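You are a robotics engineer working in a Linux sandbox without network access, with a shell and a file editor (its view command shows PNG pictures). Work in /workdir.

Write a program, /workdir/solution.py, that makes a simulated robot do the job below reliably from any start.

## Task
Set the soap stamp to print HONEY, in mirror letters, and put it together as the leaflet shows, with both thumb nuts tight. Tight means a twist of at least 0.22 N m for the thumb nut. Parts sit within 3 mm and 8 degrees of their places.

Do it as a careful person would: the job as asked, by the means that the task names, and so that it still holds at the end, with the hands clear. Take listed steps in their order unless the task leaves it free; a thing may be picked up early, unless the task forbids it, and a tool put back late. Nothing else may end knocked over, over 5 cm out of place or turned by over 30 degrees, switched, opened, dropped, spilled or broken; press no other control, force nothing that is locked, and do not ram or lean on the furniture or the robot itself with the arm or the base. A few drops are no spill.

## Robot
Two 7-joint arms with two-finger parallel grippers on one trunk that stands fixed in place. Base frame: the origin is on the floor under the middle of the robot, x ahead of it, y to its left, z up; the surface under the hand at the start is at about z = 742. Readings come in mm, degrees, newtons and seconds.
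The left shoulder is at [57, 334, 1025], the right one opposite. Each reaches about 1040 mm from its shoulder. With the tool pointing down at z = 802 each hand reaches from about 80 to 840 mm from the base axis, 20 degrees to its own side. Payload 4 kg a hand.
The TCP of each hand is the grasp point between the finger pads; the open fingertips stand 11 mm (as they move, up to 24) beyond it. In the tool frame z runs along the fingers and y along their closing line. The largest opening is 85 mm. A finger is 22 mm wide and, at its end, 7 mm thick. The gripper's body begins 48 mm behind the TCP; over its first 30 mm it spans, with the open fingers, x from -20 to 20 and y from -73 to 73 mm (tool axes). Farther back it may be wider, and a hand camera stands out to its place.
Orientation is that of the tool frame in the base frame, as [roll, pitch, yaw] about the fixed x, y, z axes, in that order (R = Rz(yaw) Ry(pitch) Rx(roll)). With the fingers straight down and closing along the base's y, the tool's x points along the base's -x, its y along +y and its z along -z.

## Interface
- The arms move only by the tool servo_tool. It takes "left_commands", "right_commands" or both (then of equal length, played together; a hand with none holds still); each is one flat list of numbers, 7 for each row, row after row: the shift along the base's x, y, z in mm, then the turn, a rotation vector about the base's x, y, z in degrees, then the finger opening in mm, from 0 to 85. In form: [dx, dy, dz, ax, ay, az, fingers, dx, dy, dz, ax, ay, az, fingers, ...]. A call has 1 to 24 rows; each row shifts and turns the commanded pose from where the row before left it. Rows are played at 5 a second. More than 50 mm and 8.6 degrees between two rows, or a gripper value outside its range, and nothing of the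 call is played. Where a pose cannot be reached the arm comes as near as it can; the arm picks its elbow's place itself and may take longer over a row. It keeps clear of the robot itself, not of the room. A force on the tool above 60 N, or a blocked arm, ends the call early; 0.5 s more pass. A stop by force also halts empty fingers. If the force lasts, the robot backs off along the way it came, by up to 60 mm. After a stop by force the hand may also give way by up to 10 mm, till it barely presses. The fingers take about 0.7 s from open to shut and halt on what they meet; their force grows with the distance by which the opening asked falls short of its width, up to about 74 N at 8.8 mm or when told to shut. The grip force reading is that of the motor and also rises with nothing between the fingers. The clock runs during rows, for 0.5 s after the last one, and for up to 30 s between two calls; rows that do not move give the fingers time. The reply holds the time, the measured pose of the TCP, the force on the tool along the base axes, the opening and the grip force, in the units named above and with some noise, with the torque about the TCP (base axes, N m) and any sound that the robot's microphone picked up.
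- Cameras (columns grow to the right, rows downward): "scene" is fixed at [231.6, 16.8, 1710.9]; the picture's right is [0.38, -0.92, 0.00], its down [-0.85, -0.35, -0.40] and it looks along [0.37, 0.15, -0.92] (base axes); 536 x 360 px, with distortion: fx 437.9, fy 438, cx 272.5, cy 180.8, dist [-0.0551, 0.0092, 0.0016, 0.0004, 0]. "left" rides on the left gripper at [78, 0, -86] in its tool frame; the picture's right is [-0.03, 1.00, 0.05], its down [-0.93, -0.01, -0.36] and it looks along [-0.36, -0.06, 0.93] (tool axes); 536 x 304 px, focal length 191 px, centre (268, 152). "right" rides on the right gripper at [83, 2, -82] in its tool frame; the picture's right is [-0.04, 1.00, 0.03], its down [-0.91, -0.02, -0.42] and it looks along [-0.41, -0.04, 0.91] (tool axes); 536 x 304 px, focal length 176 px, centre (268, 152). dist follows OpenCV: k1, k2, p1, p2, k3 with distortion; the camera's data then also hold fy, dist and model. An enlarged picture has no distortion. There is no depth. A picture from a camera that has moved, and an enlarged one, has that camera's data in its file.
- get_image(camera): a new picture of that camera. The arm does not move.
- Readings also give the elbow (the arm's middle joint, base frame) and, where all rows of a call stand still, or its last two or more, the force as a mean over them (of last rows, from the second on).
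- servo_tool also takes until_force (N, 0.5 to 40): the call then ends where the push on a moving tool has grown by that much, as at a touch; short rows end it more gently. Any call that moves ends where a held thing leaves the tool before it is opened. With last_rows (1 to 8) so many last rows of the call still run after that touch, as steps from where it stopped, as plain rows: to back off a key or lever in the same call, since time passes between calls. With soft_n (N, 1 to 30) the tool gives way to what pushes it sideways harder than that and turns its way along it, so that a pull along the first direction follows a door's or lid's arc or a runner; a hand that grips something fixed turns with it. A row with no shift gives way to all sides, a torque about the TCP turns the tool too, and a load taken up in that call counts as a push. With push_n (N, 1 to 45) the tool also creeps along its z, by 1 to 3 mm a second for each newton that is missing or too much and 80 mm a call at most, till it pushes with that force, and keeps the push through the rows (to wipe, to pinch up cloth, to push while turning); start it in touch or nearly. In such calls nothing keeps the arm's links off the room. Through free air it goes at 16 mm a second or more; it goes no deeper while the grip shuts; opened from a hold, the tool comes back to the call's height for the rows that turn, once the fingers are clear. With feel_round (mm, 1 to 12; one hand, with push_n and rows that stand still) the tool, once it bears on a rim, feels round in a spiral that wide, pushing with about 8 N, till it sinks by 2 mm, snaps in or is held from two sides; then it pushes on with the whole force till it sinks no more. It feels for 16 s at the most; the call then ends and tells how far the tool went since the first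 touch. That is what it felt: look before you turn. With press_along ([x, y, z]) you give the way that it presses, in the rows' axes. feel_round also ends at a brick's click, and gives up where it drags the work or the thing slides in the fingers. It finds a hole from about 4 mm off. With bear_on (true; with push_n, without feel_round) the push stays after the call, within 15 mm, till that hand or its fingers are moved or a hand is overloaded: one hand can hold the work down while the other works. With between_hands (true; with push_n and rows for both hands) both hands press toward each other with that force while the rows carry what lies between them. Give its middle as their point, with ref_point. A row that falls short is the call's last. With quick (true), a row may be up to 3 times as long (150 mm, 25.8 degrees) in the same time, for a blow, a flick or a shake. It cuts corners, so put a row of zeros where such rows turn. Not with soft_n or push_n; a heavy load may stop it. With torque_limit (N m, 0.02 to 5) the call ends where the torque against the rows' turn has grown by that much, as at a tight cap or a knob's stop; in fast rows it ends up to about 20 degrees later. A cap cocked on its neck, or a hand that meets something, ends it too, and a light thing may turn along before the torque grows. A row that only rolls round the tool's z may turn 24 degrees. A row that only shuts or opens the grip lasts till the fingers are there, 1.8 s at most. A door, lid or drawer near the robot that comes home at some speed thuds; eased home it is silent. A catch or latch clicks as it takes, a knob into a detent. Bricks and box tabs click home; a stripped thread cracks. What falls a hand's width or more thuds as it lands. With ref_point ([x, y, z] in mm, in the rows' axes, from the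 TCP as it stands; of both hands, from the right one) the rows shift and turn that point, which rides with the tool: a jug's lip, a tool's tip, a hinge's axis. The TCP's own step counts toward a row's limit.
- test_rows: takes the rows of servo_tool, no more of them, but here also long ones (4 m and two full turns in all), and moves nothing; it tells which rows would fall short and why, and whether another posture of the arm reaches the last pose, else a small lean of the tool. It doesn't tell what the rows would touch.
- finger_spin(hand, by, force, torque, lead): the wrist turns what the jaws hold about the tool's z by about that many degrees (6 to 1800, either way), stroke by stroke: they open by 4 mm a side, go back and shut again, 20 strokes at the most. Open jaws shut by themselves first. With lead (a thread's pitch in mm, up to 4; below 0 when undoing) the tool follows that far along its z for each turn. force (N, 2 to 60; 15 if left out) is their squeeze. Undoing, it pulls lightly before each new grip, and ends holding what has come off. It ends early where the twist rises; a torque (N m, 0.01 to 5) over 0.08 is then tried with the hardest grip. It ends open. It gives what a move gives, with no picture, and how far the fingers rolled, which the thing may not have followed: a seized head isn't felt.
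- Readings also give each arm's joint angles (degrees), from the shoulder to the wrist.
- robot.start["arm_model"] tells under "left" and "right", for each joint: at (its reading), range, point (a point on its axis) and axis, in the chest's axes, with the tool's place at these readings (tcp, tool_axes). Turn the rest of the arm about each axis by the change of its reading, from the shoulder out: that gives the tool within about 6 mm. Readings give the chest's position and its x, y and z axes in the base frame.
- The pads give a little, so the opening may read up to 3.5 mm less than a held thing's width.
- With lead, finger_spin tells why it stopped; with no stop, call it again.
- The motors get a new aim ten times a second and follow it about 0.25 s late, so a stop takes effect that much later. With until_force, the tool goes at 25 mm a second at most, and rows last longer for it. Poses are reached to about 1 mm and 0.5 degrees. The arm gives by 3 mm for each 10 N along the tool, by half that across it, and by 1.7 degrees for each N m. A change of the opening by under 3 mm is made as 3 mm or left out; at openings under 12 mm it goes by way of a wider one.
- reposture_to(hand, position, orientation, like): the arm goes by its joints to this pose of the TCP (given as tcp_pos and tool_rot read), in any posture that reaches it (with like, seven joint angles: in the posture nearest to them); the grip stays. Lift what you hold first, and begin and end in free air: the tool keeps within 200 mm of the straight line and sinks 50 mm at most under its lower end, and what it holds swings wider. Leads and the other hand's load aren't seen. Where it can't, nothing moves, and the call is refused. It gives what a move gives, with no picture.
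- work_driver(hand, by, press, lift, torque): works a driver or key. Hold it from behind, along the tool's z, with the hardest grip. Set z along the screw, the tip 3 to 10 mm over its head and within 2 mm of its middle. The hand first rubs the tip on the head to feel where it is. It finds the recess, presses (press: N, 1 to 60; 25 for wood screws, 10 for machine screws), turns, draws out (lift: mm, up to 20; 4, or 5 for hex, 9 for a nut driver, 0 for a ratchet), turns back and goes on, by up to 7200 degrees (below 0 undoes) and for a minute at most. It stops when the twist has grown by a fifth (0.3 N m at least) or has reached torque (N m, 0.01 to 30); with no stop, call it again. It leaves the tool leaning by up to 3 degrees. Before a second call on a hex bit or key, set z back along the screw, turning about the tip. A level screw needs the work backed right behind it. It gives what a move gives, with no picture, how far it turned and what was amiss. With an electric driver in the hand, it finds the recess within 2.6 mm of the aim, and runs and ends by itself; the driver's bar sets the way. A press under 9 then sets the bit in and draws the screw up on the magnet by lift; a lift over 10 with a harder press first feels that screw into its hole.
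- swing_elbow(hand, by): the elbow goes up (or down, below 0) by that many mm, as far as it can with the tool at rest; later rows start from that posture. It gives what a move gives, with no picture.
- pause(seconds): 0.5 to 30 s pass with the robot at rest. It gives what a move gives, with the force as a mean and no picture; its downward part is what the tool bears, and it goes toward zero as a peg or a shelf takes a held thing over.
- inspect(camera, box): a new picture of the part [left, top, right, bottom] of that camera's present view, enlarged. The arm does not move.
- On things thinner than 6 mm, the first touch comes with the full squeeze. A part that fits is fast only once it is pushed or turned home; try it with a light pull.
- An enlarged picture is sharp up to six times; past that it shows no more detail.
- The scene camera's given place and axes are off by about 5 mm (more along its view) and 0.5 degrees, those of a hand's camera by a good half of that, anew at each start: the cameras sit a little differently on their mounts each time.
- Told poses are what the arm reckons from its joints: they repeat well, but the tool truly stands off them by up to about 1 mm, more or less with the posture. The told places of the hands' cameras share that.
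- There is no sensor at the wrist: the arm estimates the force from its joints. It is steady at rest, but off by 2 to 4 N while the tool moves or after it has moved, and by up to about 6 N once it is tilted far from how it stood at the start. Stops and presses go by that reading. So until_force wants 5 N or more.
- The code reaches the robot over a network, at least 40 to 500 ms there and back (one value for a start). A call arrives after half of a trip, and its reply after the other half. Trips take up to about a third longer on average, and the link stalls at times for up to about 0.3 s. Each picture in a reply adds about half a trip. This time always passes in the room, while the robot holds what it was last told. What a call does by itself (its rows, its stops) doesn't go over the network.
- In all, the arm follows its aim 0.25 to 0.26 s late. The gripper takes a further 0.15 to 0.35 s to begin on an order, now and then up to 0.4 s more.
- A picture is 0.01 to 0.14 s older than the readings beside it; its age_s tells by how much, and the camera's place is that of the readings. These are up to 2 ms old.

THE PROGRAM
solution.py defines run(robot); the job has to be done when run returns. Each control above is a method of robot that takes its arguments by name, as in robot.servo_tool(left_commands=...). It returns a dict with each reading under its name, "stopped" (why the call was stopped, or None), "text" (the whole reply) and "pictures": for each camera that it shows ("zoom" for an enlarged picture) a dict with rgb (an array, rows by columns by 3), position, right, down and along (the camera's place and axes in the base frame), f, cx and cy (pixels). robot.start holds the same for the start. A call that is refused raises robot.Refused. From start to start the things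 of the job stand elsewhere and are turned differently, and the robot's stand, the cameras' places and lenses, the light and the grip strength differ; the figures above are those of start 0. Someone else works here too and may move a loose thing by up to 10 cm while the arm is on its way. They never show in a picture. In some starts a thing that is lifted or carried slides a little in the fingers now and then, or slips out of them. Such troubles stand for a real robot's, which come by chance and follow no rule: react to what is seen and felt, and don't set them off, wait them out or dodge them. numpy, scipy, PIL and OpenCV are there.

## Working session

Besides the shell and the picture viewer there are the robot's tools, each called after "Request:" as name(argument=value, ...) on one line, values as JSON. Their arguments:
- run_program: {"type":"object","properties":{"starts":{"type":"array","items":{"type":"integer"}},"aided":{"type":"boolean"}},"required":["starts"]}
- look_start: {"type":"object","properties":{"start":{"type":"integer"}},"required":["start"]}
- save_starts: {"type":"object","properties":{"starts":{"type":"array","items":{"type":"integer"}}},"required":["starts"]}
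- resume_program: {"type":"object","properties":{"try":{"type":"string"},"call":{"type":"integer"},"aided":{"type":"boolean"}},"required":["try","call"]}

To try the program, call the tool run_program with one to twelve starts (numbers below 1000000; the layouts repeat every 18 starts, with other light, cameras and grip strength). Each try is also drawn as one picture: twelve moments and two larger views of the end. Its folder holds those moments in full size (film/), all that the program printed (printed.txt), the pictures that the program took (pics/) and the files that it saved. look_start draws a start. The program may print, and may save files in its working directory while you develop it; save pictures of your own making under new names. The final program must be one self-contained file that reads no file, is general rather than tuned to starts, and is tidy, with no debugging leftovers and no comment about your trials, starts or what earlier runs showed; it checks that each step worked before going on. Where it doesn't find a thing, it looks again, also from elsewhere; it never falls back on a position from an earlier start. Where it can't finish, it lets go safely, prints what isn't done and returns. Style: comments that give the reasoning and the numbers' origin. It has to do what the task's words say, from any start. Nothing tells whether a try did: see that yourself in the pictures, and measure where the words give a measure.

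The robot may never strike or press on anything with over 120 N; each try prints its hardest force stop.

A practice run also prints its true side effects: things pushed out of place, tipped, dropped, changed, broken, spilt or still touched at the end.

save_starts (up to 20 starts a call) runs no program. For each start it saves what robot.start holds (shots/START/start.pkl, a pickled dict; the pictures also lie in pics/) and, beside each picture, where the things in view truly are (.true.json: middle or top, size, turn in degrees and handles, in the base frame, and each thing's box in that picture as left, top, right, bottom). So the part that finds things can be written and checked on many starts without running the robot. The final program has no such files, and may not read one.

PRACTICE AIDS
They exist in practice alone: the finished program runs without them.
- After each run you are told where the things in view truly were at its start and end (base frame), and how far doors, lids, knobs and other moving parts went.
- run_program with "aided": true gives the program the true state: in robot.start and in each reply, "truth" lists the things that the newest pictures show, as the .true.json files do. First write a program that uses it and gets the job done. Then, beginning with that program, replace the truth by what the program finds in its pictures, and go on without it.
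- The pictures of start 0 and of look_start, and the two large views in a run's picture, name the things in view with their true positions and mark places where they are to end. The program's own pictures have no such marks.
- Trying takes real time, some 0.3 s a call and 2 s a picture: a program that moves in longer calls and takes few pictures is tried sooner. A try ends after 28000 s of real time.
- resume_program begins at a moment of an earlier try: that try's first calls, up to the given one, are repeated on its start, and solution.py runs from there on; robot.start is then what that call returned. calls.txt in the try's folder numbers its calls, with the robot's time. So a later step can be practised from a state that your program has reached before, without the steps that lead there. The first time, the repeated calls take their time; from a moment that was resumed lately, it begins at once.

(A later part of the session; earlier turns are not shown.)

```bash
cd /workdir && cat src/50_arm.py src/70_bench.py
```

```text
# ---------------------------------------------------------------------------
# One arm, with its gripper and camera
# ---------------------------------------------------------------------------

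PICTURE = np.array([536, 304])


class Setback(Exception):
    """Something is not as expected; the table has to be looked over again."""


class Refusal(Setback):
    """The robot has turned a move down, and nothing has moved."""


class Arm:
    LIMITS = np.array([165, 120, 165, 140, 165, 113, 163])  # the joints' ranges, less some room for corrections
    SWIVELS = (15, -10, 40)  # how far the elbow may lean outward, best first

    def __init__(self, robot, name):
        self.robot, self.name = robot, name
        self.side = 1 if name == "left" else -1
        model = robot.start["arm_model"][name]
        joint = np.array(model["point"])
        self.shoulder = np.r_[joint[0, :2], joint[1, 2]] + robot.start["chest position"]
        self.links = norm(np.diff([*joint[1::2], model["tcp"]], axis=0), axis=1)
        self.note(robot.start)
        picture = robot.start["pictures"][name]
        self.focal = picture["f"]
        self.mount = inv(self.T) @ frame(picture["position"], picture["right"], picture["along"])
        self.palette = (0.3, 0.1, -0.4)  # light wood and blue, until they are measured
        self.wall = 560 if name == "left" else np.inf  # the table's left end is against a wall; measured later
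        self.opening = 85
        self.held = None  # the part in the fingers, posed in the tool's frame
        self.as_taken = None  # that part before it was lifted, and a view of it then

    def note(self, reply):
        self.T = pose(reply[self.name + "_tcp_pos"])
        self.T[:3, :3] = Rotation.from_euler("xyz", reply[self.name + "_tool_rot"], degrees=True).as_matrix()
        self.width = reply[self.name + "_gripper_width"]
        self.joints = np.array(reply[self.name + "_joint angles"])
        self.squeeze, self.twist = reply[self.name + "_grasp_force"], reply[self.name + "_torque"][2]
        return reply

    def call(self, control, **arguments):
        try:
            reply = self.note(getattr(self.robot, control)(**arguments))
        except self.robot.Refused as refusal:
            raise Refusal(f"the {self.name} arm refuses a move ({refusal})") from refusal
        if self.held and self.width < self.opening + 2:
            lost, self.held = self.held, None
            raise Setback(f"the {named(lost)} has slipped out of the fingers")
        return reply

    def forward(self, joints):
        """The tool's pose for these joint angles. The right arm is the left one's mirror image."""
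        T = mirror = np.diag([1, self.side, 1, 1])
        for axis, turn, link in zip((-Z, Y, Z, Y, Z, Y, Z), joints, (0, 0, *self.links[:2], 0, 0, self.links[2])):
            T = T @ turned(axis * turn) @ pose(Z * link)
        return pose(self.shoulder) @ T @ turned(Z * 180) @ mirror

    def solve(self, poses, swivel):
        """Joint angles for an array of tool poses, and how many degrees they keep from the nearest limit."""
        def axes(z):
            return np.stack([np.cross(hinge, unit(z)), hinge, unit(z)], -1)

        def euler(R):
            return [np.arctan2(R[..., 1, 2], R[..., 0, 2]), np.arccos(np.clip(R[..., 2, 2], -1, 1)),
                    np.arctan2(R[..., 2, 1], -R[..., 2, 0])]

        upper, fore, hand = self.links
        mirror = np.diag([1, self.side, 1])
        tool = mirror @ poses[..., :3, :3] @ mirror * [-1, -1, 1]
        wrist = (poses[..., :3, 3] - self.shoulder) @ mirror - hand * tool[..., 2]
        span = norm(wrist, axis=-1, keepdims=True)
        along = (span ** 2 + upper ** 2 - fore ** 2) / (2 * span)
        outward = unit(np.cross(Z, wrist))
        lean = np.cross(unit(wrist), outward) * np.cos(np.radians(swivel)) + outward * np.sin(np.radians(swivel))
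        elbow = unit(wrist) * along + lean * np.sqrt(np.maximum(upper ** 2 - along ** 2, 1))
        hinge = unit(np.cross(elbow, wrist))
        bend = np.arccos((unit(elbow) * unit(wrist - elbow)).sum(-1))
        angles = [*euler(axes(elbow)), bend, *euler(axes(wrist - elbow).swapaxes(-1, -2) @ tool)]
        joints = np.degrees(np.stack(angles, -1)) * [-1, 1, 1, 1, 1, 1, 1]
        # The elbow is to stay a little bent, and the wrist clear of the trunk, the shoulder's axis and the wall.
        outermost = np.maximum(np.maximum(elbow, wrist)[..., 1] + self.shoulder[1] + 60, poses[..., 1, 3] + 105)
        spare = [(self.LIMITS - abs(joints)).min(-1), joints[..., 3] - 14, (wrist[..., 0] - 240) / 3,
                 (norm(wrist[..., :2], axis=-1) - 360) / 3, (self.wall - outermost) / 3]
        return joints, np.min(spare, axis=0)

    def posture(self, poses, onward):
        """The best joint angles for poses from which the tool is to go straight onward, and their room to spare."""
        options = [(*self.solve(poses, swivel), self.solve(onward, swivel)[1]) for swivel in self.SWIVELS]
        joints = np.array([option[0] for option in options])
        spare = np.array([np.minimum(np.minimum(*option[1:]), 15) for option in options])
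        return np.choose(spare.argmax(0)[..., None], joints), spare.max(0)

    def line_to(self, T):
        """Points from the shoulder to the wrist, as seen from above, with the tool at T."""
        return dotted(self.shoulder, carry(T, -self.links[2] * Z), 20)[:, :2]

    def expect(self, T):
        if norm(step_between(self.T, T)) > 8:
            raise Setback(f"the {self.name} hand did not get to where it was sent")

    def swing(self, T, joints):
        turn = Rotation.from_matrix(T[:3, :3]).as_euler("xyz", degrees=True)
        self.call("reposture_to", hand=self.name, position=T[:3, 3].tolist(), orientation=turn.tolist(),
                  like=joints.tolist())
        self.expect(T)

    def play(self, steps, **options):
        rows = [float(value) for step in steps for value in (*step, self.opening)]
        return self.call("servo_tool", **{self.name + "_commands": rows}, **options)

    def steps_to(self, T, pace):
        step = step_between(self.T, T)
        count = int(np.clip(np.ceil(max(norm(step[:3]) / pace, norm(step[3:]) / 5)), 1, 24))
        return [step / count] * count

    def move(self, T, pace=12):
        """Goes straight to T, by up to pace mm a row. After a push the first move falls short by what the arm gave."""
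        for tolerance in (2, 5):
            if norm(step_between(self.T, T)) > tolerance and self.play(self.steps_to(T, pace))["stopped"]:
                break
        self.expect(T)

    def settle(self, T):
        """Goes to T as exactly as can be. Very short moves come out twice as long as asked."""
        self.move(T, 6)
        for _ in range(4):
            if norm(step_between(self.T, T)[:2]) > 0.35:
                self.play([step_between(self.T, T) / 2])

    def lower(self, T, force):
        """Goes down to T in stages that set the course right, and stops at a touch. Returns how far it fell short."""
        for height, pace in ((20, 3), (6, 2.5), (0, 1.5)):
            if self.T[2, 3] > T[2, 3] + 1.3 * height:
                if self.play(self.steps_to(raised(T, height), pace), until_force=force)["stopped"]:
                    break
        return self.T[2, 3] - T[2, 3]

    def grip(self, opening):
        self.opening = float(np.clip(opening, 0, 85))
        self.play([np.zeros(6)] * 2)

    def clasp(self, name, width, squeeze=85):
        """Shuts the fingers on something of that width, aiming so many mm under it."""
        self.grip(width - squeeze)
        if abs(self.width - width) > 2:
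            raise Setback(f"the fingers did not close squarely on the {name}")

    def hold(self, part, grasp, others):
        """Notes how the part sits between the shut fingers: these have squared it, and a picture tells the rest."""
        held = part.moved(pose(carry(inv(self.T), (part.T @ grasp.T)[:3, 3]) * (1 - Y)) @ inv(grasp.T))
        view = self.look(part.corners(), 5)
        x = adjust(lambda x: [(view, view.camera(), part.moved(view.tool @ nudged(held, x).T))],
                   np.array([1, 0.2, 0, 0, 1, 0, 0]), (1, 0.7, 0.5, 0.4), others)
        self.held = nudged(held, x)
        self.as_taken = self.held, view

    def load(self):
        return self.held.moved(self.T @ self.held.T)

    def look_past_load(self, points):
        """A view of the points that also shows whether the load has slid."""
        view = self.look(np.r_[self.load().corners(), points], 5)
        self.held = follow_slide(*self.as_taken, view)
        view.hand.append(self.load())
        return view

    def rest(self):
        self.call("pause", seconds=0.5)

    def picture(self, corner, columns, rows):
        """A view pieced together from tiles that are enlarged four times."""
        tile = PICTURE // 4
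        tiles = [[self.robot.inspect(camera=self.name, box=(corner + tile * [[i, j], [i + 1, j + 1]]).ravel().tolist())
                  ["pictures"]["zoom"] for i in range(columns)] for j in range(rows)]
        first, rgb = tiles[0][0], join_tiles([[t["rgb"] for t in row] for row in tiles])
        return View(self, rgb, first["f"], (first["cx"], first["cy"]))

    def look(self, points, margin=0):
        """A view that takes in the points and so many mm round them."""
        self.rest()
        rays = carry(inv(self.T @ self.mount), points)
        scale = self.focal / np.maximum(rays[:, 2:], 10)
        low = np.clip(((rays[:, :2] - margin) * scale).min(0) + PICTURE / 2, 0, PICTURE)
        high = np.clip(((rays[:, :2] + margin) * scale).max(0) + PICTURE / 2, 0, PICTURE)
        count = np.maximum(1, np.ceil((high - low) / (PICTURE // 4))).astype(int)
        size = count * PICTURE // 4
        return self.picture(np.clip((low + high - size) / 2, 0, PICTURE - size).astype(int), *count)

    def find_own_camera(self):
        """Corrects the camera's told place, which is some mm off, by the finger pads; returns the views taken."""
        views = []
        for opening in (85, 50, 20):
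            self.grip(opening)
            views.append(self.look(np.vstack([pad.corners() for pad in fingers(PAD, self.T, opening)])))
            views[-1].hand = []
        self.grip(85)
        shifts = grid(around(8, 0.4), around(8, 0.5), around(14, 1))  # this near, an edge is only 0.6 mm wide
        edges = sum(view.evidence(pad, [], shifts @ camera[:3, :3].T, 0.7)[0, 0]
                    for view, camera, pad in pad_sights(views, np.zeros(6)))
        self.mount = self.mount @ pose(-shifts[edges.argmax()])
        x = adjust(lambda x: pad_sights(views, x), np.array([1, 1, 2, 0.3, 0.3, 0.3]), (1, 0.7, 0.5, 0.3))
        self.mount = self.mount @ pose(x[:3], x[3:])
        return views


def pad_sights(views, x):
    return [(v, v.camera() @ pose(x[:3], x[3:]), pad) for v in views for pad in fingers(PAD, v.tool, v.opening)]


# ---------------------------------------------------------------------------
# What is known of the table, and moving safely over it
# ---------------------------------------------------------------------------

# Where each hand looks from (x, y, lean to the left). A picture spans 250 mm in y, so every spot shows in two to four.
STATIONS = {"left": [(510, 370, 18), (690, 370, 18), (690, 340, 0), (690, 225, 0), (690, 110, 0),
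                     (510, 95, 0), (510, 215, 0), (510, 335, 0)],
            "right": [(510, -420, 0), (690, -390, 0), (690, -275, 0), (690, -160, 0), (690, -45, 0),
                      (510, -70, 0), (510, -190, 0), (510, -305, 0)]}
STOCK = collections.Counter({CLAMP: 1, GUIDE: 2, NUT: 2, BLOCK: 7, SPACER: 2})  # the easiest to recognise come first


class Bench:
    def __init__(self, robot):
        self.arms = [Arm(robot, "left"), Arm(robot, "right")]
        self.helper = None  # the arm that is holding the stamp still
        self.table = 742  # as the task tells it, good to 1 cm; measured under the base before anything is touched
        self.base, self.origin = None, None  # the stamp's base, and where it first stood
        self.wood = None
        self.fixtures, self.loose = [], []
        self.mounted = []  # the parts in their seats, posed in the base's frame

    def stamp(self, base):
        return [base] + [part.moved(base.T @ part.T) for part in self.mounted] if base else []

    def things(self, but=None):
        return [thing for thing in self.stamp(self.base) + self.fixtures + self.loose if thing is not but]

    def seated(self, seat):
        part = Thing(seat.shape, self.base.at(pose([seat.x, 0, seat.z], Z * seat.yaw)), self.base.size)
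        part.letter = seat.letter
        return part

    def room_on_way(self, arm, route):
        """The room (up to 10 mm) that the hand and its load keep while the joints go evenly through these angles."""
        things, room = self.things(), []
        for leg in itertools.pairwise([arm.joints, *route]):
            for T in map(arm.forward, np.linspace(*leg, 25)):
                load = carry(T @ arm.held.placing(), arm.held.shape.skin[:, 0]) if arm.held else T[None, :3, 3]
                room += [clearance(T, [arm.opening], things, self.table), *(thing.gap(load).min() for thing in things)]
        return min(room)

    def make_way(self, arm):
        for other in self.arms:
            if other not in (arm, self.helper):
                self.park(other)

    def hover(self, arm, T, height):
        """Takes the tool to that height over T."""
        self.make_way(arm)
        self.fly(arm, raised(T, height), height)

    def fly(self, arm, T, descent=0):
        """Goes to T by the joints: directly if there is room, else by way of an upright, drawn-in posture."""
        joints = arm.posture(T, raised(T, -descent))[0]
        middle = (arm.joints + joints) / 2
        detours = [[], *([np.r_[middle[0], bow, middle[2], 92, 0, 88 - bow, middle[6]]] for bow in (33, 15))]
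        if self.room_on_way(arm, [joints]) < 8:
            detours.sort(key=lambda stops: 2 * len(stops) - self.room_on_way(arm, [*stops, joints]))
        for stops in detours:
            with contextlib.suppress(Refusal):
                for stop in stops:
                    arm.swing(arm.forward(stop), stop)
                arm.swing(T, joints)
                return
        raise Setback(f"the {arm.name} arm finds no way to where it is needed")

    def park(self, arm):
        T = fingers_down([460, arm.side * min(500, arm.wall - 170), self.table + 270], arm.side * -120)
        if norm(step_between(arm.T, T)) > 20:
            self.fly(arm, T)

    def photograph(self, arm, shift):
        views = []
        for x, y, lean in STATIONS[arm.name]:
            far = x > 600  # there the tool leans forward, to spare the arm's reach
            T = fingers_down([x + 20 * far + shift[0], y + shift[1], self.table + 230], arm.side * -90)
            self.fly(arm, stepped(T, [0, 0, 0, lean, -15 * far, 0]))
            arm.rest()
            views.append(arm.picture(np.array([67, 0]), 3, 3))
        self.park(arm)
        return views

    def survey(self, shift, seat):
        """Looks over the whole table with both hands' cameras and finds everything anew; seat is the next to fill."""
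        for arm in self.arms:
            self.park(arm)
            arm.grip(85)
        pad_views = [] if self.base else [arm.find_own_camera() for arm in self.arms]
        views = []
        for arm in self.arms:
            own = self.photograph(arm, shift)
            arm.palette = measure_palette(own, self.table)
            views += own
        self.take_stock(views, pad_views, seat)

    def take_stock(self, views, pad_views, seat):
        charts, self.wood = draw_charts(views, self.table + 16)

        def find(shape, sizes, levels=(0,)):
            return find_large(shape, charts, views, self.things(), sizes, self.table + np.array(levels))

        expected, self.fixtures, self.loose = self.loose, [], []
        if self.base:
            self.find_base_again(charts, views)
        else:
            self.calibrate(find(BASE, 1 + around(0.08, 0.04), around(12, 4)), views, pad_views)
        self.fixtures.append(find(TYPE_BOARD, [self.base.size]))
        self.fixtures.append(facing(find(FITTINGS_BOARD, 0.95 + around(0.15, 0.03)), X, 90))
        charts = draw_charts(views, self.table + 16, self.things())[0]
        self.fixtures.append(find(LEAFLET, 1 + around(0.125, 0.025)))
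        if min(thing.score for thing in self.fixtures) < 0.13:  # their edges are faint: they score from 0.2 up
            raise Setback("the leaflet or a board cannot be made out")
        # The wall can look like pale wood, so the hand keeps within 240 mm of the type board, which is all it needs.
        self.arms[0].wall = self.fixtures[0].corners()[:, 1].max() + 240
        wanted = STOCK - collections.Counter(part.shape for part in self.mounted)
        expected.append(self.seated(seat))
        self.loose = find_parts(wanted, seat.shape, expected, views, self.things(), self.base.size, self.table)

    def calibrate(self, base, views, pad_views):
        """Finds the base's pose and size together with the cameras' mounts, so that all views of it agree."""
        def sights(x):
            result = []
            for arm, own, change in zip(self.arms, pad_views, x[7:].reshape(2, 6)):
                result += pad_sights(own, change)
                result += [(v, v.camera() @ pose(change[:3], change[3:]), nudged(Thing(shape, base.T, base.size), x))
                           for v in views if v.arm is arm for shape in (BASE, BASE_DETAILS)]
            return result

        if base.score < 0.25:
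            raise Setback("the stamp base is nowhere to be seen")
        x = adjust(sights, np.array([3, 3, 3, 0, 0, 2, 0.02] + [2, 2, 2, 0.4, 0.4, 0.4] * 2), (1.5, 1, 0.7, 0.5))
        for arm, change in zip(self.arms, x[7:].reshape(2, 6)):
            arm.mount = arm.mount @ pose(change[:3], change[3:])
        details = fit(nudged(Thing(BASE_DETAILS, base.T, base.size), x), views, reaches=(0.7, 0.5, 0.5), size=0.01)
        self.base = facing(Thing(BASE, details.T, details.size), X)  # so that the word reads from the robot's side
        self.origin, self.table = self.base.T[:3, 3], self.base.T[2, 3]

    def find_base_again(self, charts, views):
        """Seeks the base where it was and anywhere else; once the clamp hides it, also by that."""
        before, guesses = self.base, [self.base]
        for part in self.stamp(before):
            if part.shape in (BASE, CLAMP):
                T = facing(find_large(part.shape, charts, views, [], [part.size], [part.T[2, 3]]), before.T[:3, 1]).T
                guesses.append(before.moved(raised(T, self.table - T[2, 3])))
        self.base = self.seek_base(guesses, views)
        if norm(self.base.middle() - before.middle()) > 10:  # someone has given it a new place
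            self.origin = self.base.T[:3, 3]

    def match_stamp(self, base, views):
        """The base at that shift (of up to 8 mm) at which the views best bear it out, with all that is on it."""
        shifts, parts = grid(around(8, 1), around(8, 1), [0]), self.stamp(base)
        scores = likeness(Thing(BASE_DETAILS, base.T, base.size), views, parts[1:], 1.5, shifts)
        scores += sum(likeness(part, views, [p for p in parts if p is not part], 1.5, shifts) for part in parts)
        base = base.moved(pose(shifts[scores.argmax()]) @ base.T)
        base.T[2, 3], base.score = self.table, scores.max()
        return base

    def seek_base(self, guesses, views):
        """The base, found anew near one of the guesses."""
        guesses = [nudged(guess, np.r_[0, 0, 0, Z * turn, 0]) for guess in guesses for turn in around(6, 1)]
        matches = [self.match_stamp(guess, nearest_views(views, guess.middle(), 4)) for guess in guesses]
        return self.refit(max(matches, key=lambda base: base.score), views)

    def refit(self, base, views):
        """The base after a small correction. Its height is left free in the fit, as the arm's is off by up to 1 mm."""
        def sights(x):
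            details = Thing(BASE_DETAILS, nudged(base, x).T, base.size)
            return [(view, view.camera(), details) for view in views]

        others = self.stamp(base)[1:] + self.fixtures + self.loose
        x = adjust(sights, np.array([0.4, 0.4, 0.4, 0, 0, 0.3, 0]), (2, 1.5, 1, 0.7, 0.5, 0.4), others)
        return nudged(base, x * [1, 1, 0, 0, 0, 1, 0])

    def free_spot(self, part):
        """Bare table with room for a leaning hand round it, where both arms reach well."""
        cells = grid(CHART_X, CHART_Y)
        room = 2 * ndimage.distance_transform_edt(np.pad(self.wood, 1))[1:-1, 1:-1].ravel()
        for thing in self.loose + [self.base]:
            if thing is not part:
                room = np.minimum(room, norm(cells - thing.middle()[:2], axis=1) - thing.shape.radius)
        return np.r_[cells[np.argmax(np.minimum(room, 65) - 0.1 * norm(cells - [450, 0], axis=1))], self.table]
```

```bash
cd /workdir && cat dev/hooks.py; cat mk.sh; cat dev/b2.py; cat dev/sv.py; ls runs | tail -20; ls runs/030_start62; df -h /workdir | tail -1
```

```text
# ---- development hooks (never in the final program)
import pickle as _pk, time as _tm, traceback as _tb, sys as _sys
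np.set_printoptions(precision=2,suppress=True,linewidth=200)
class _Rec:
    def __init__(s,robot):
        s.r=robot;s.start=robot.start;s.Refused=robot.Refused;s.log=[];s.t=0;s.n=0;s.truth=robot.start.get('truth')
    def __getattr__(s,name):
        def f(**k):
            try: r=getattr(s.r,name)(**k)
            except s.Refused as e: _say('REFUSED',name,k,e);raise
            s.n+=1;s.t=r.get('t',s.t);s.last=r
            if name!='inspect': s.log.append((s.n,name,k,dict(r,pictures=None)))
            extra=' | '.join(l for l in r['text'].split('\n') if l and not l.startswith(('t:','left_','right_','chest','stopped','left joints allow','right joints allow')))
            if name not in('inspect','get_image') and (r.get('stopped') or extra): _say('  reply',name,{a:b for a,b in k.items() if 'commands' not in a and a not in('position','orientation','like')},(r.get('stopped') or '').replace('the force on the tool changed by as much as was asked','force').split('; the commanded')[0],'|',extra[:300])
            return r
        return f
_LOGF=open('log.txt','w');_VF=open('views.pkl','wb');_B=[];_NV=[0]
def _say(*a): print('[%d %.0f v%d]'%(_R.n,_R.t,_NV[0]-1),*a,file=_LOGF,flush=True)
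_SN={v:k for k,v in list(globals().items()) if isinstance(v,Shape)}
def _nm(t): return t.letter or _SN[t.shape].lower()
def _ds(t): return '%s %s y%.1f t%.1f s%.2f'%(_nm(t),t.middle().round(1),heading(t.T[:,0]),angle(t.T[:3,2],Z),t.score)
def _pt(t): return t and (_SN[t.shape],t.T,t.size,t.letter,t.score)
def _wrap(owner,name,after=None,before=None):
    g=globals();f=g[name] if owner is None else getattr(owner,name)
    def w(*a,**k):
        b=before(*a,**k) if before else None
        r=f(*a,**k)
        if after: after(b if before else r,*a,**k)
        return r
    if owner is None: g[name]=w
    else: setattr(owner,name,w)
def _view(r,v,arm,rgb,focal,centre):
    b=_B[0];_NV[0]+=1
    _pk.dump(dict(n=_R.n,arm=arm.name,T=arm.T,width=arm.width,mount=arm.mount,palette=arm.palette,held=_pt(arm.held),things=[_pt(t) for t in b.things()],mounted=len(b.mounted),table=b.table,
      rgb=cv2.imencode('.jpg',np.clip(rgb[...,::-1],0,255).astype(np.uint8),[cv2.IMWRITE_JPEG_QUALITY,98,cv2.IMWRITE_JPEG_SAMPLING_FACTOR,cv2.IMWRITE_JPEG_SAMPLING_FACTOR_444])[1],focal=focal,centre=centre,
      where=[f.name for f in _tb.extract_stack() if f.name not in('w','_view','picture','look','run','<module>')][-3:]),_VF);_VF.flush()
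_wrap(View,'__init__',_view)
_wrap(Bench,'__init__',lambda r,b,*a:_B.append(b))
_wrap(Bench,'take_stock',lambda r,b,*a:_say('STOCK table %.1f size %.3f wall %.0f\n   '%(b.table,b.base.size,b.arms[0].wall),'\n    '.join(_ds(t) for t in [b.base]+b.fixtures+b.loose)))
_wrap(None,'plan_transfer',lambda r,*a,**k:_say('PLAN',r.arm.name,_ds(r.part),'->',_ds(r.target),'w%.1f'%r.grasp.width,'tilt %.0f/%.0f'%tuple(angle((t.T@r.grasp.T)[:3,2],-Z) for t in (r.part,r.target)),'tip',carry(r.grasp.T,Z*fingertip(r.grasp.width)).round(1),'final' if r.final else ''))
_wrap(Arm,'hold',lambda r,a,p,g,*_:_say('  HOLD w%.1f/%.1f'%(a.width,g.width),'off',(a.held.middle()-p.moved(inv(g.T)).middle()).round(1),'r%.1f'%step_between(inv(g.T),a.held.T)[4]))
_wrap(None,'follow_slide',lambda r,p,*a:(norm(step_between(p.T,r.T))>.01) and _say('  SLIDE',(r.middle()-p.middle())[[0,2]].round(1),'r%.1f'%step_between(p.T,r.T)[4]))
_wrap(Bench,'refit',lambda r,j,b,*a:_sys._getframe(2).f_code.co_name!='seek_base' and _say('  BASE d',step_between(b.T,r.T)[[0,1,5]].round(1)))
_wrap(Job,'examine',lambda T,j,a,p,*_:_say('  SEEN',_ds(p),'d',step_between(T,p.T)[[0,1,5]].round(1)),lambda j,a,p,*_:p.T)
_wrap(Job,'sits',lambda r,j,p,s:norm(p.middle()-j.seated(s).middle())<12 and _say('  SITS',r,(p.middle()-j.seated(s).middle()).round(1)))
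_wrap(Arm,'lower',lambda r,a,T,f:(f!=8 or r>1) and _say('  LOWER %d short %.1f'%(f,r-{12:4,6:3}.get(f,0)),step_between(T,a.T)[:2].round(1),'F',_R.last[a.name+'_wrist_force']))
def _lk(r,t,*a):
    w=_sys._getframe(2).f_code.co_name
    if (w=='examine' and r[0]<.36) or (w=='sight_base' and r[0]<.25) or w=='take_stock': _say('  LOW',w,_nm(t),r)
_wrap(None,'likeness',_lk)
_wrap(Bench,'seek_base',lambda r,j,*a:_say('  SEEK d',step_between(j.base.T,r.T)[[0,1,5]].round(1),'%.2f max %.1f'%(r.score,norm(r.corners()-j.base.corners(),axis=1).max())))
_wrap(None,'match_leaning',lambda r,s,z,p,*a:_say('  LEANING',p,_ds(r)))
_wrap(Bench,'room_on_way',lambda r,b,a,w:(r<8 or len(w)>1) and _say('  WAY',len(w),'%.1f'%r))
_wrap(Job,'tighten',lambda r,j,n,s:_say('NUT',j.wound))
_wrap(Arm,'play',lambda b,a,s,**k:'push_n' in k and _say('  NIP',step_between(b[0],a.T).round(1),'w',b[1],a.width,'F',_R.last[a.name+'_wrist_force'],'Tz',_R.last[a.name+'_torque'][2],'grip',_R.last[a.name+'_grasp_force']),lambda a,*_,**k:(a.T,a.width))
_wrap(None,'second_opinion',lambda r,p,*a:r is not p and _say('  RIVAL',_ds(p),'->',_ds(r)))
_wrap(Arm,'clasp',lambda r,a,n,w,*_:n=='stamp' and _say('  CLASP',a.name,'%.1f/%.1f'%(a.width,w),'F',a.squeeze,'tilt %.0f'%angle(a.T[:3,2],-Z),a.T[:3,3]))
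import resource as _rs
_print=print
def print(*a,**k):
    _print(*a,**k)
    if 'file' not in k: _say('PRINT',*a)
_run=run
def run(robot):
    global _R
    _R=_Rec(robot);t0=_tm.time()
    try: _run(_R)
    except BaseException: _say(_tb.format_exc());raise
    finally:
        _say('END real %.0f cpu %.0f mem %.0f'%(_tm.time()-t0,_tm.process_time(),_rs.getrusage(0).ru_maxrss/1024))
        _pk.dump((dict(robot.start,pictures={c:dict(p,rgb=None) for c,p in robot.start['pictures'].items()}),_R.log),open('rec.pkl','wb'))
#!/bin/bash
cd /workdir; cat src/*.py "$@" dev/hooks.py > solution.py; python -c "import ast;ast.parse(open('solution.py').read())"
exec(open('/workdir/dev/off.py').read())
seen=set()
for d in sorted(glob.glob('/workdir/runs/0[12]*_start*'),reverse=True):
    run=d.split('/')[-1];s=int(run.split('start')[1])
    if s%18 in seen or s==21: continue
    try: c=rawviews(run)[-1]
    except Exception: continue
    if c['mounted']<11: continue
    seen.add(s%18)
    j=Job(types.SimpleNamespace(start=pickle.load(open(f'/workdir/shots/{s}/start.pkl','rb'))))
    T=[th(p) for p in c['things']];j.table=c['table'];j.base=T[0];M=[t.moved(inv(j.base.T)@t.T) for t in T[1:12]]
    j.fixtures=[t for t in T[12:] if t.shape not in KINDS];j.loose=[t for t in T[12:] if t.shape in KINDS]
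    j.arms[0].wall=j.fixtures[0].corners()[:,1].max()+240
    o='%2d %s base %s'%(s%18,run,ds(j.base)[5:-11])
    j.loose=[t for t in j.loose if t.shape is not NUT]
    for m,x in ((10,74),(11,-74)):
        j.mounted=M[:m];got=[];j.reach_for_stamp=lambda *a:got.append(a);Arm.grip=lambda *a:None
        free=j.steady(x)
        if not got: o+=' | NONE';continue
        h,hold,w=got[0];sp,_,T=j.over_base([free],-x,83);P=carry(inv(T)@hold,hand_points(30)[0]);P=P[(P[:,2]<-70)&(P[:,2]>-165)]
        o+=' | %s tilt %.0f sp %.0f/%.0f apart %.0f r %.0f cl %.1f'%(h.name,angle(hold[:3,2],-Z),sp,h.posture(raised(hold,75),hold)[1],distance.cdist(free.line_to(T),h.line_to(hold)).min(),norm(P[:,:2],axis=1).min(),clearance(hold,[w],j.stamp(j.base)[:11]))
    print(o,flush=True)
exec(open('/workdir/dev/off.py').read())
def surveys(run):
    """(index of first view, raw views, raw view after) of each survey"""
    R=rawviews(run);out=[];i=0
    n=12 if run<'021' else 16
    while i<len(R):
        if R[i]['where'][-1]=='photograph':
            out.append((i,R[i:i+n],R[i+n] if i+n<len(R) else None));i+=n
        else: i+=1
    return [o for o in out if len(o[1])==n],R
def bench_for(run,k,S=None):
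    S,R=S or surveys(run);i,raw,after=S[k]
    V=[mkview(c) for c in raw];A={}
    for v in V:
        a=A.setdefault(v.arm.name,v.arm);v.arm=a
        a.mount=([c['mount'] for c in R if c['arm']==a.name])[-1]
    b=Job.__new__(Job);b.arms=[A['left'],A['right']];c=raw[0] if raw[0]['things'] else after
    T=[th(p) for p in c['things']];b.table=c['table'];b.base=T[0];b.origin=b.base.T[:3,3];m=c['mounted']
    b.mounted=[t.moved(inv(b.base.T)@t.T) for t in T[1:1+m]];b.fixtures=[t for t in T[1+m:] if t.shape not in KINDS and k];b.loose=[t for t in T[1+m:] if t.shape in KINDS and k]
    b.walls=[]
    for a in b.arms: a.palette=measure_palette([v for v in V if v.arm is a],b.table)
    return b,V
027_start43
027_start44
028_start21
028_start31
028_start40
028_start41
028_start42
028_start45
029_start21
029_start46
029_start47
029_start48
029_start49
029_start50
030_start21
030_start31
030_start52
030_start53
030_start55
030_start62
calls.txt
film
film.png
log.txt
printed.txt
rec.pkl
solution.py
views.pkl
/dev/vda        252G  4.9G   77G   6% /
```

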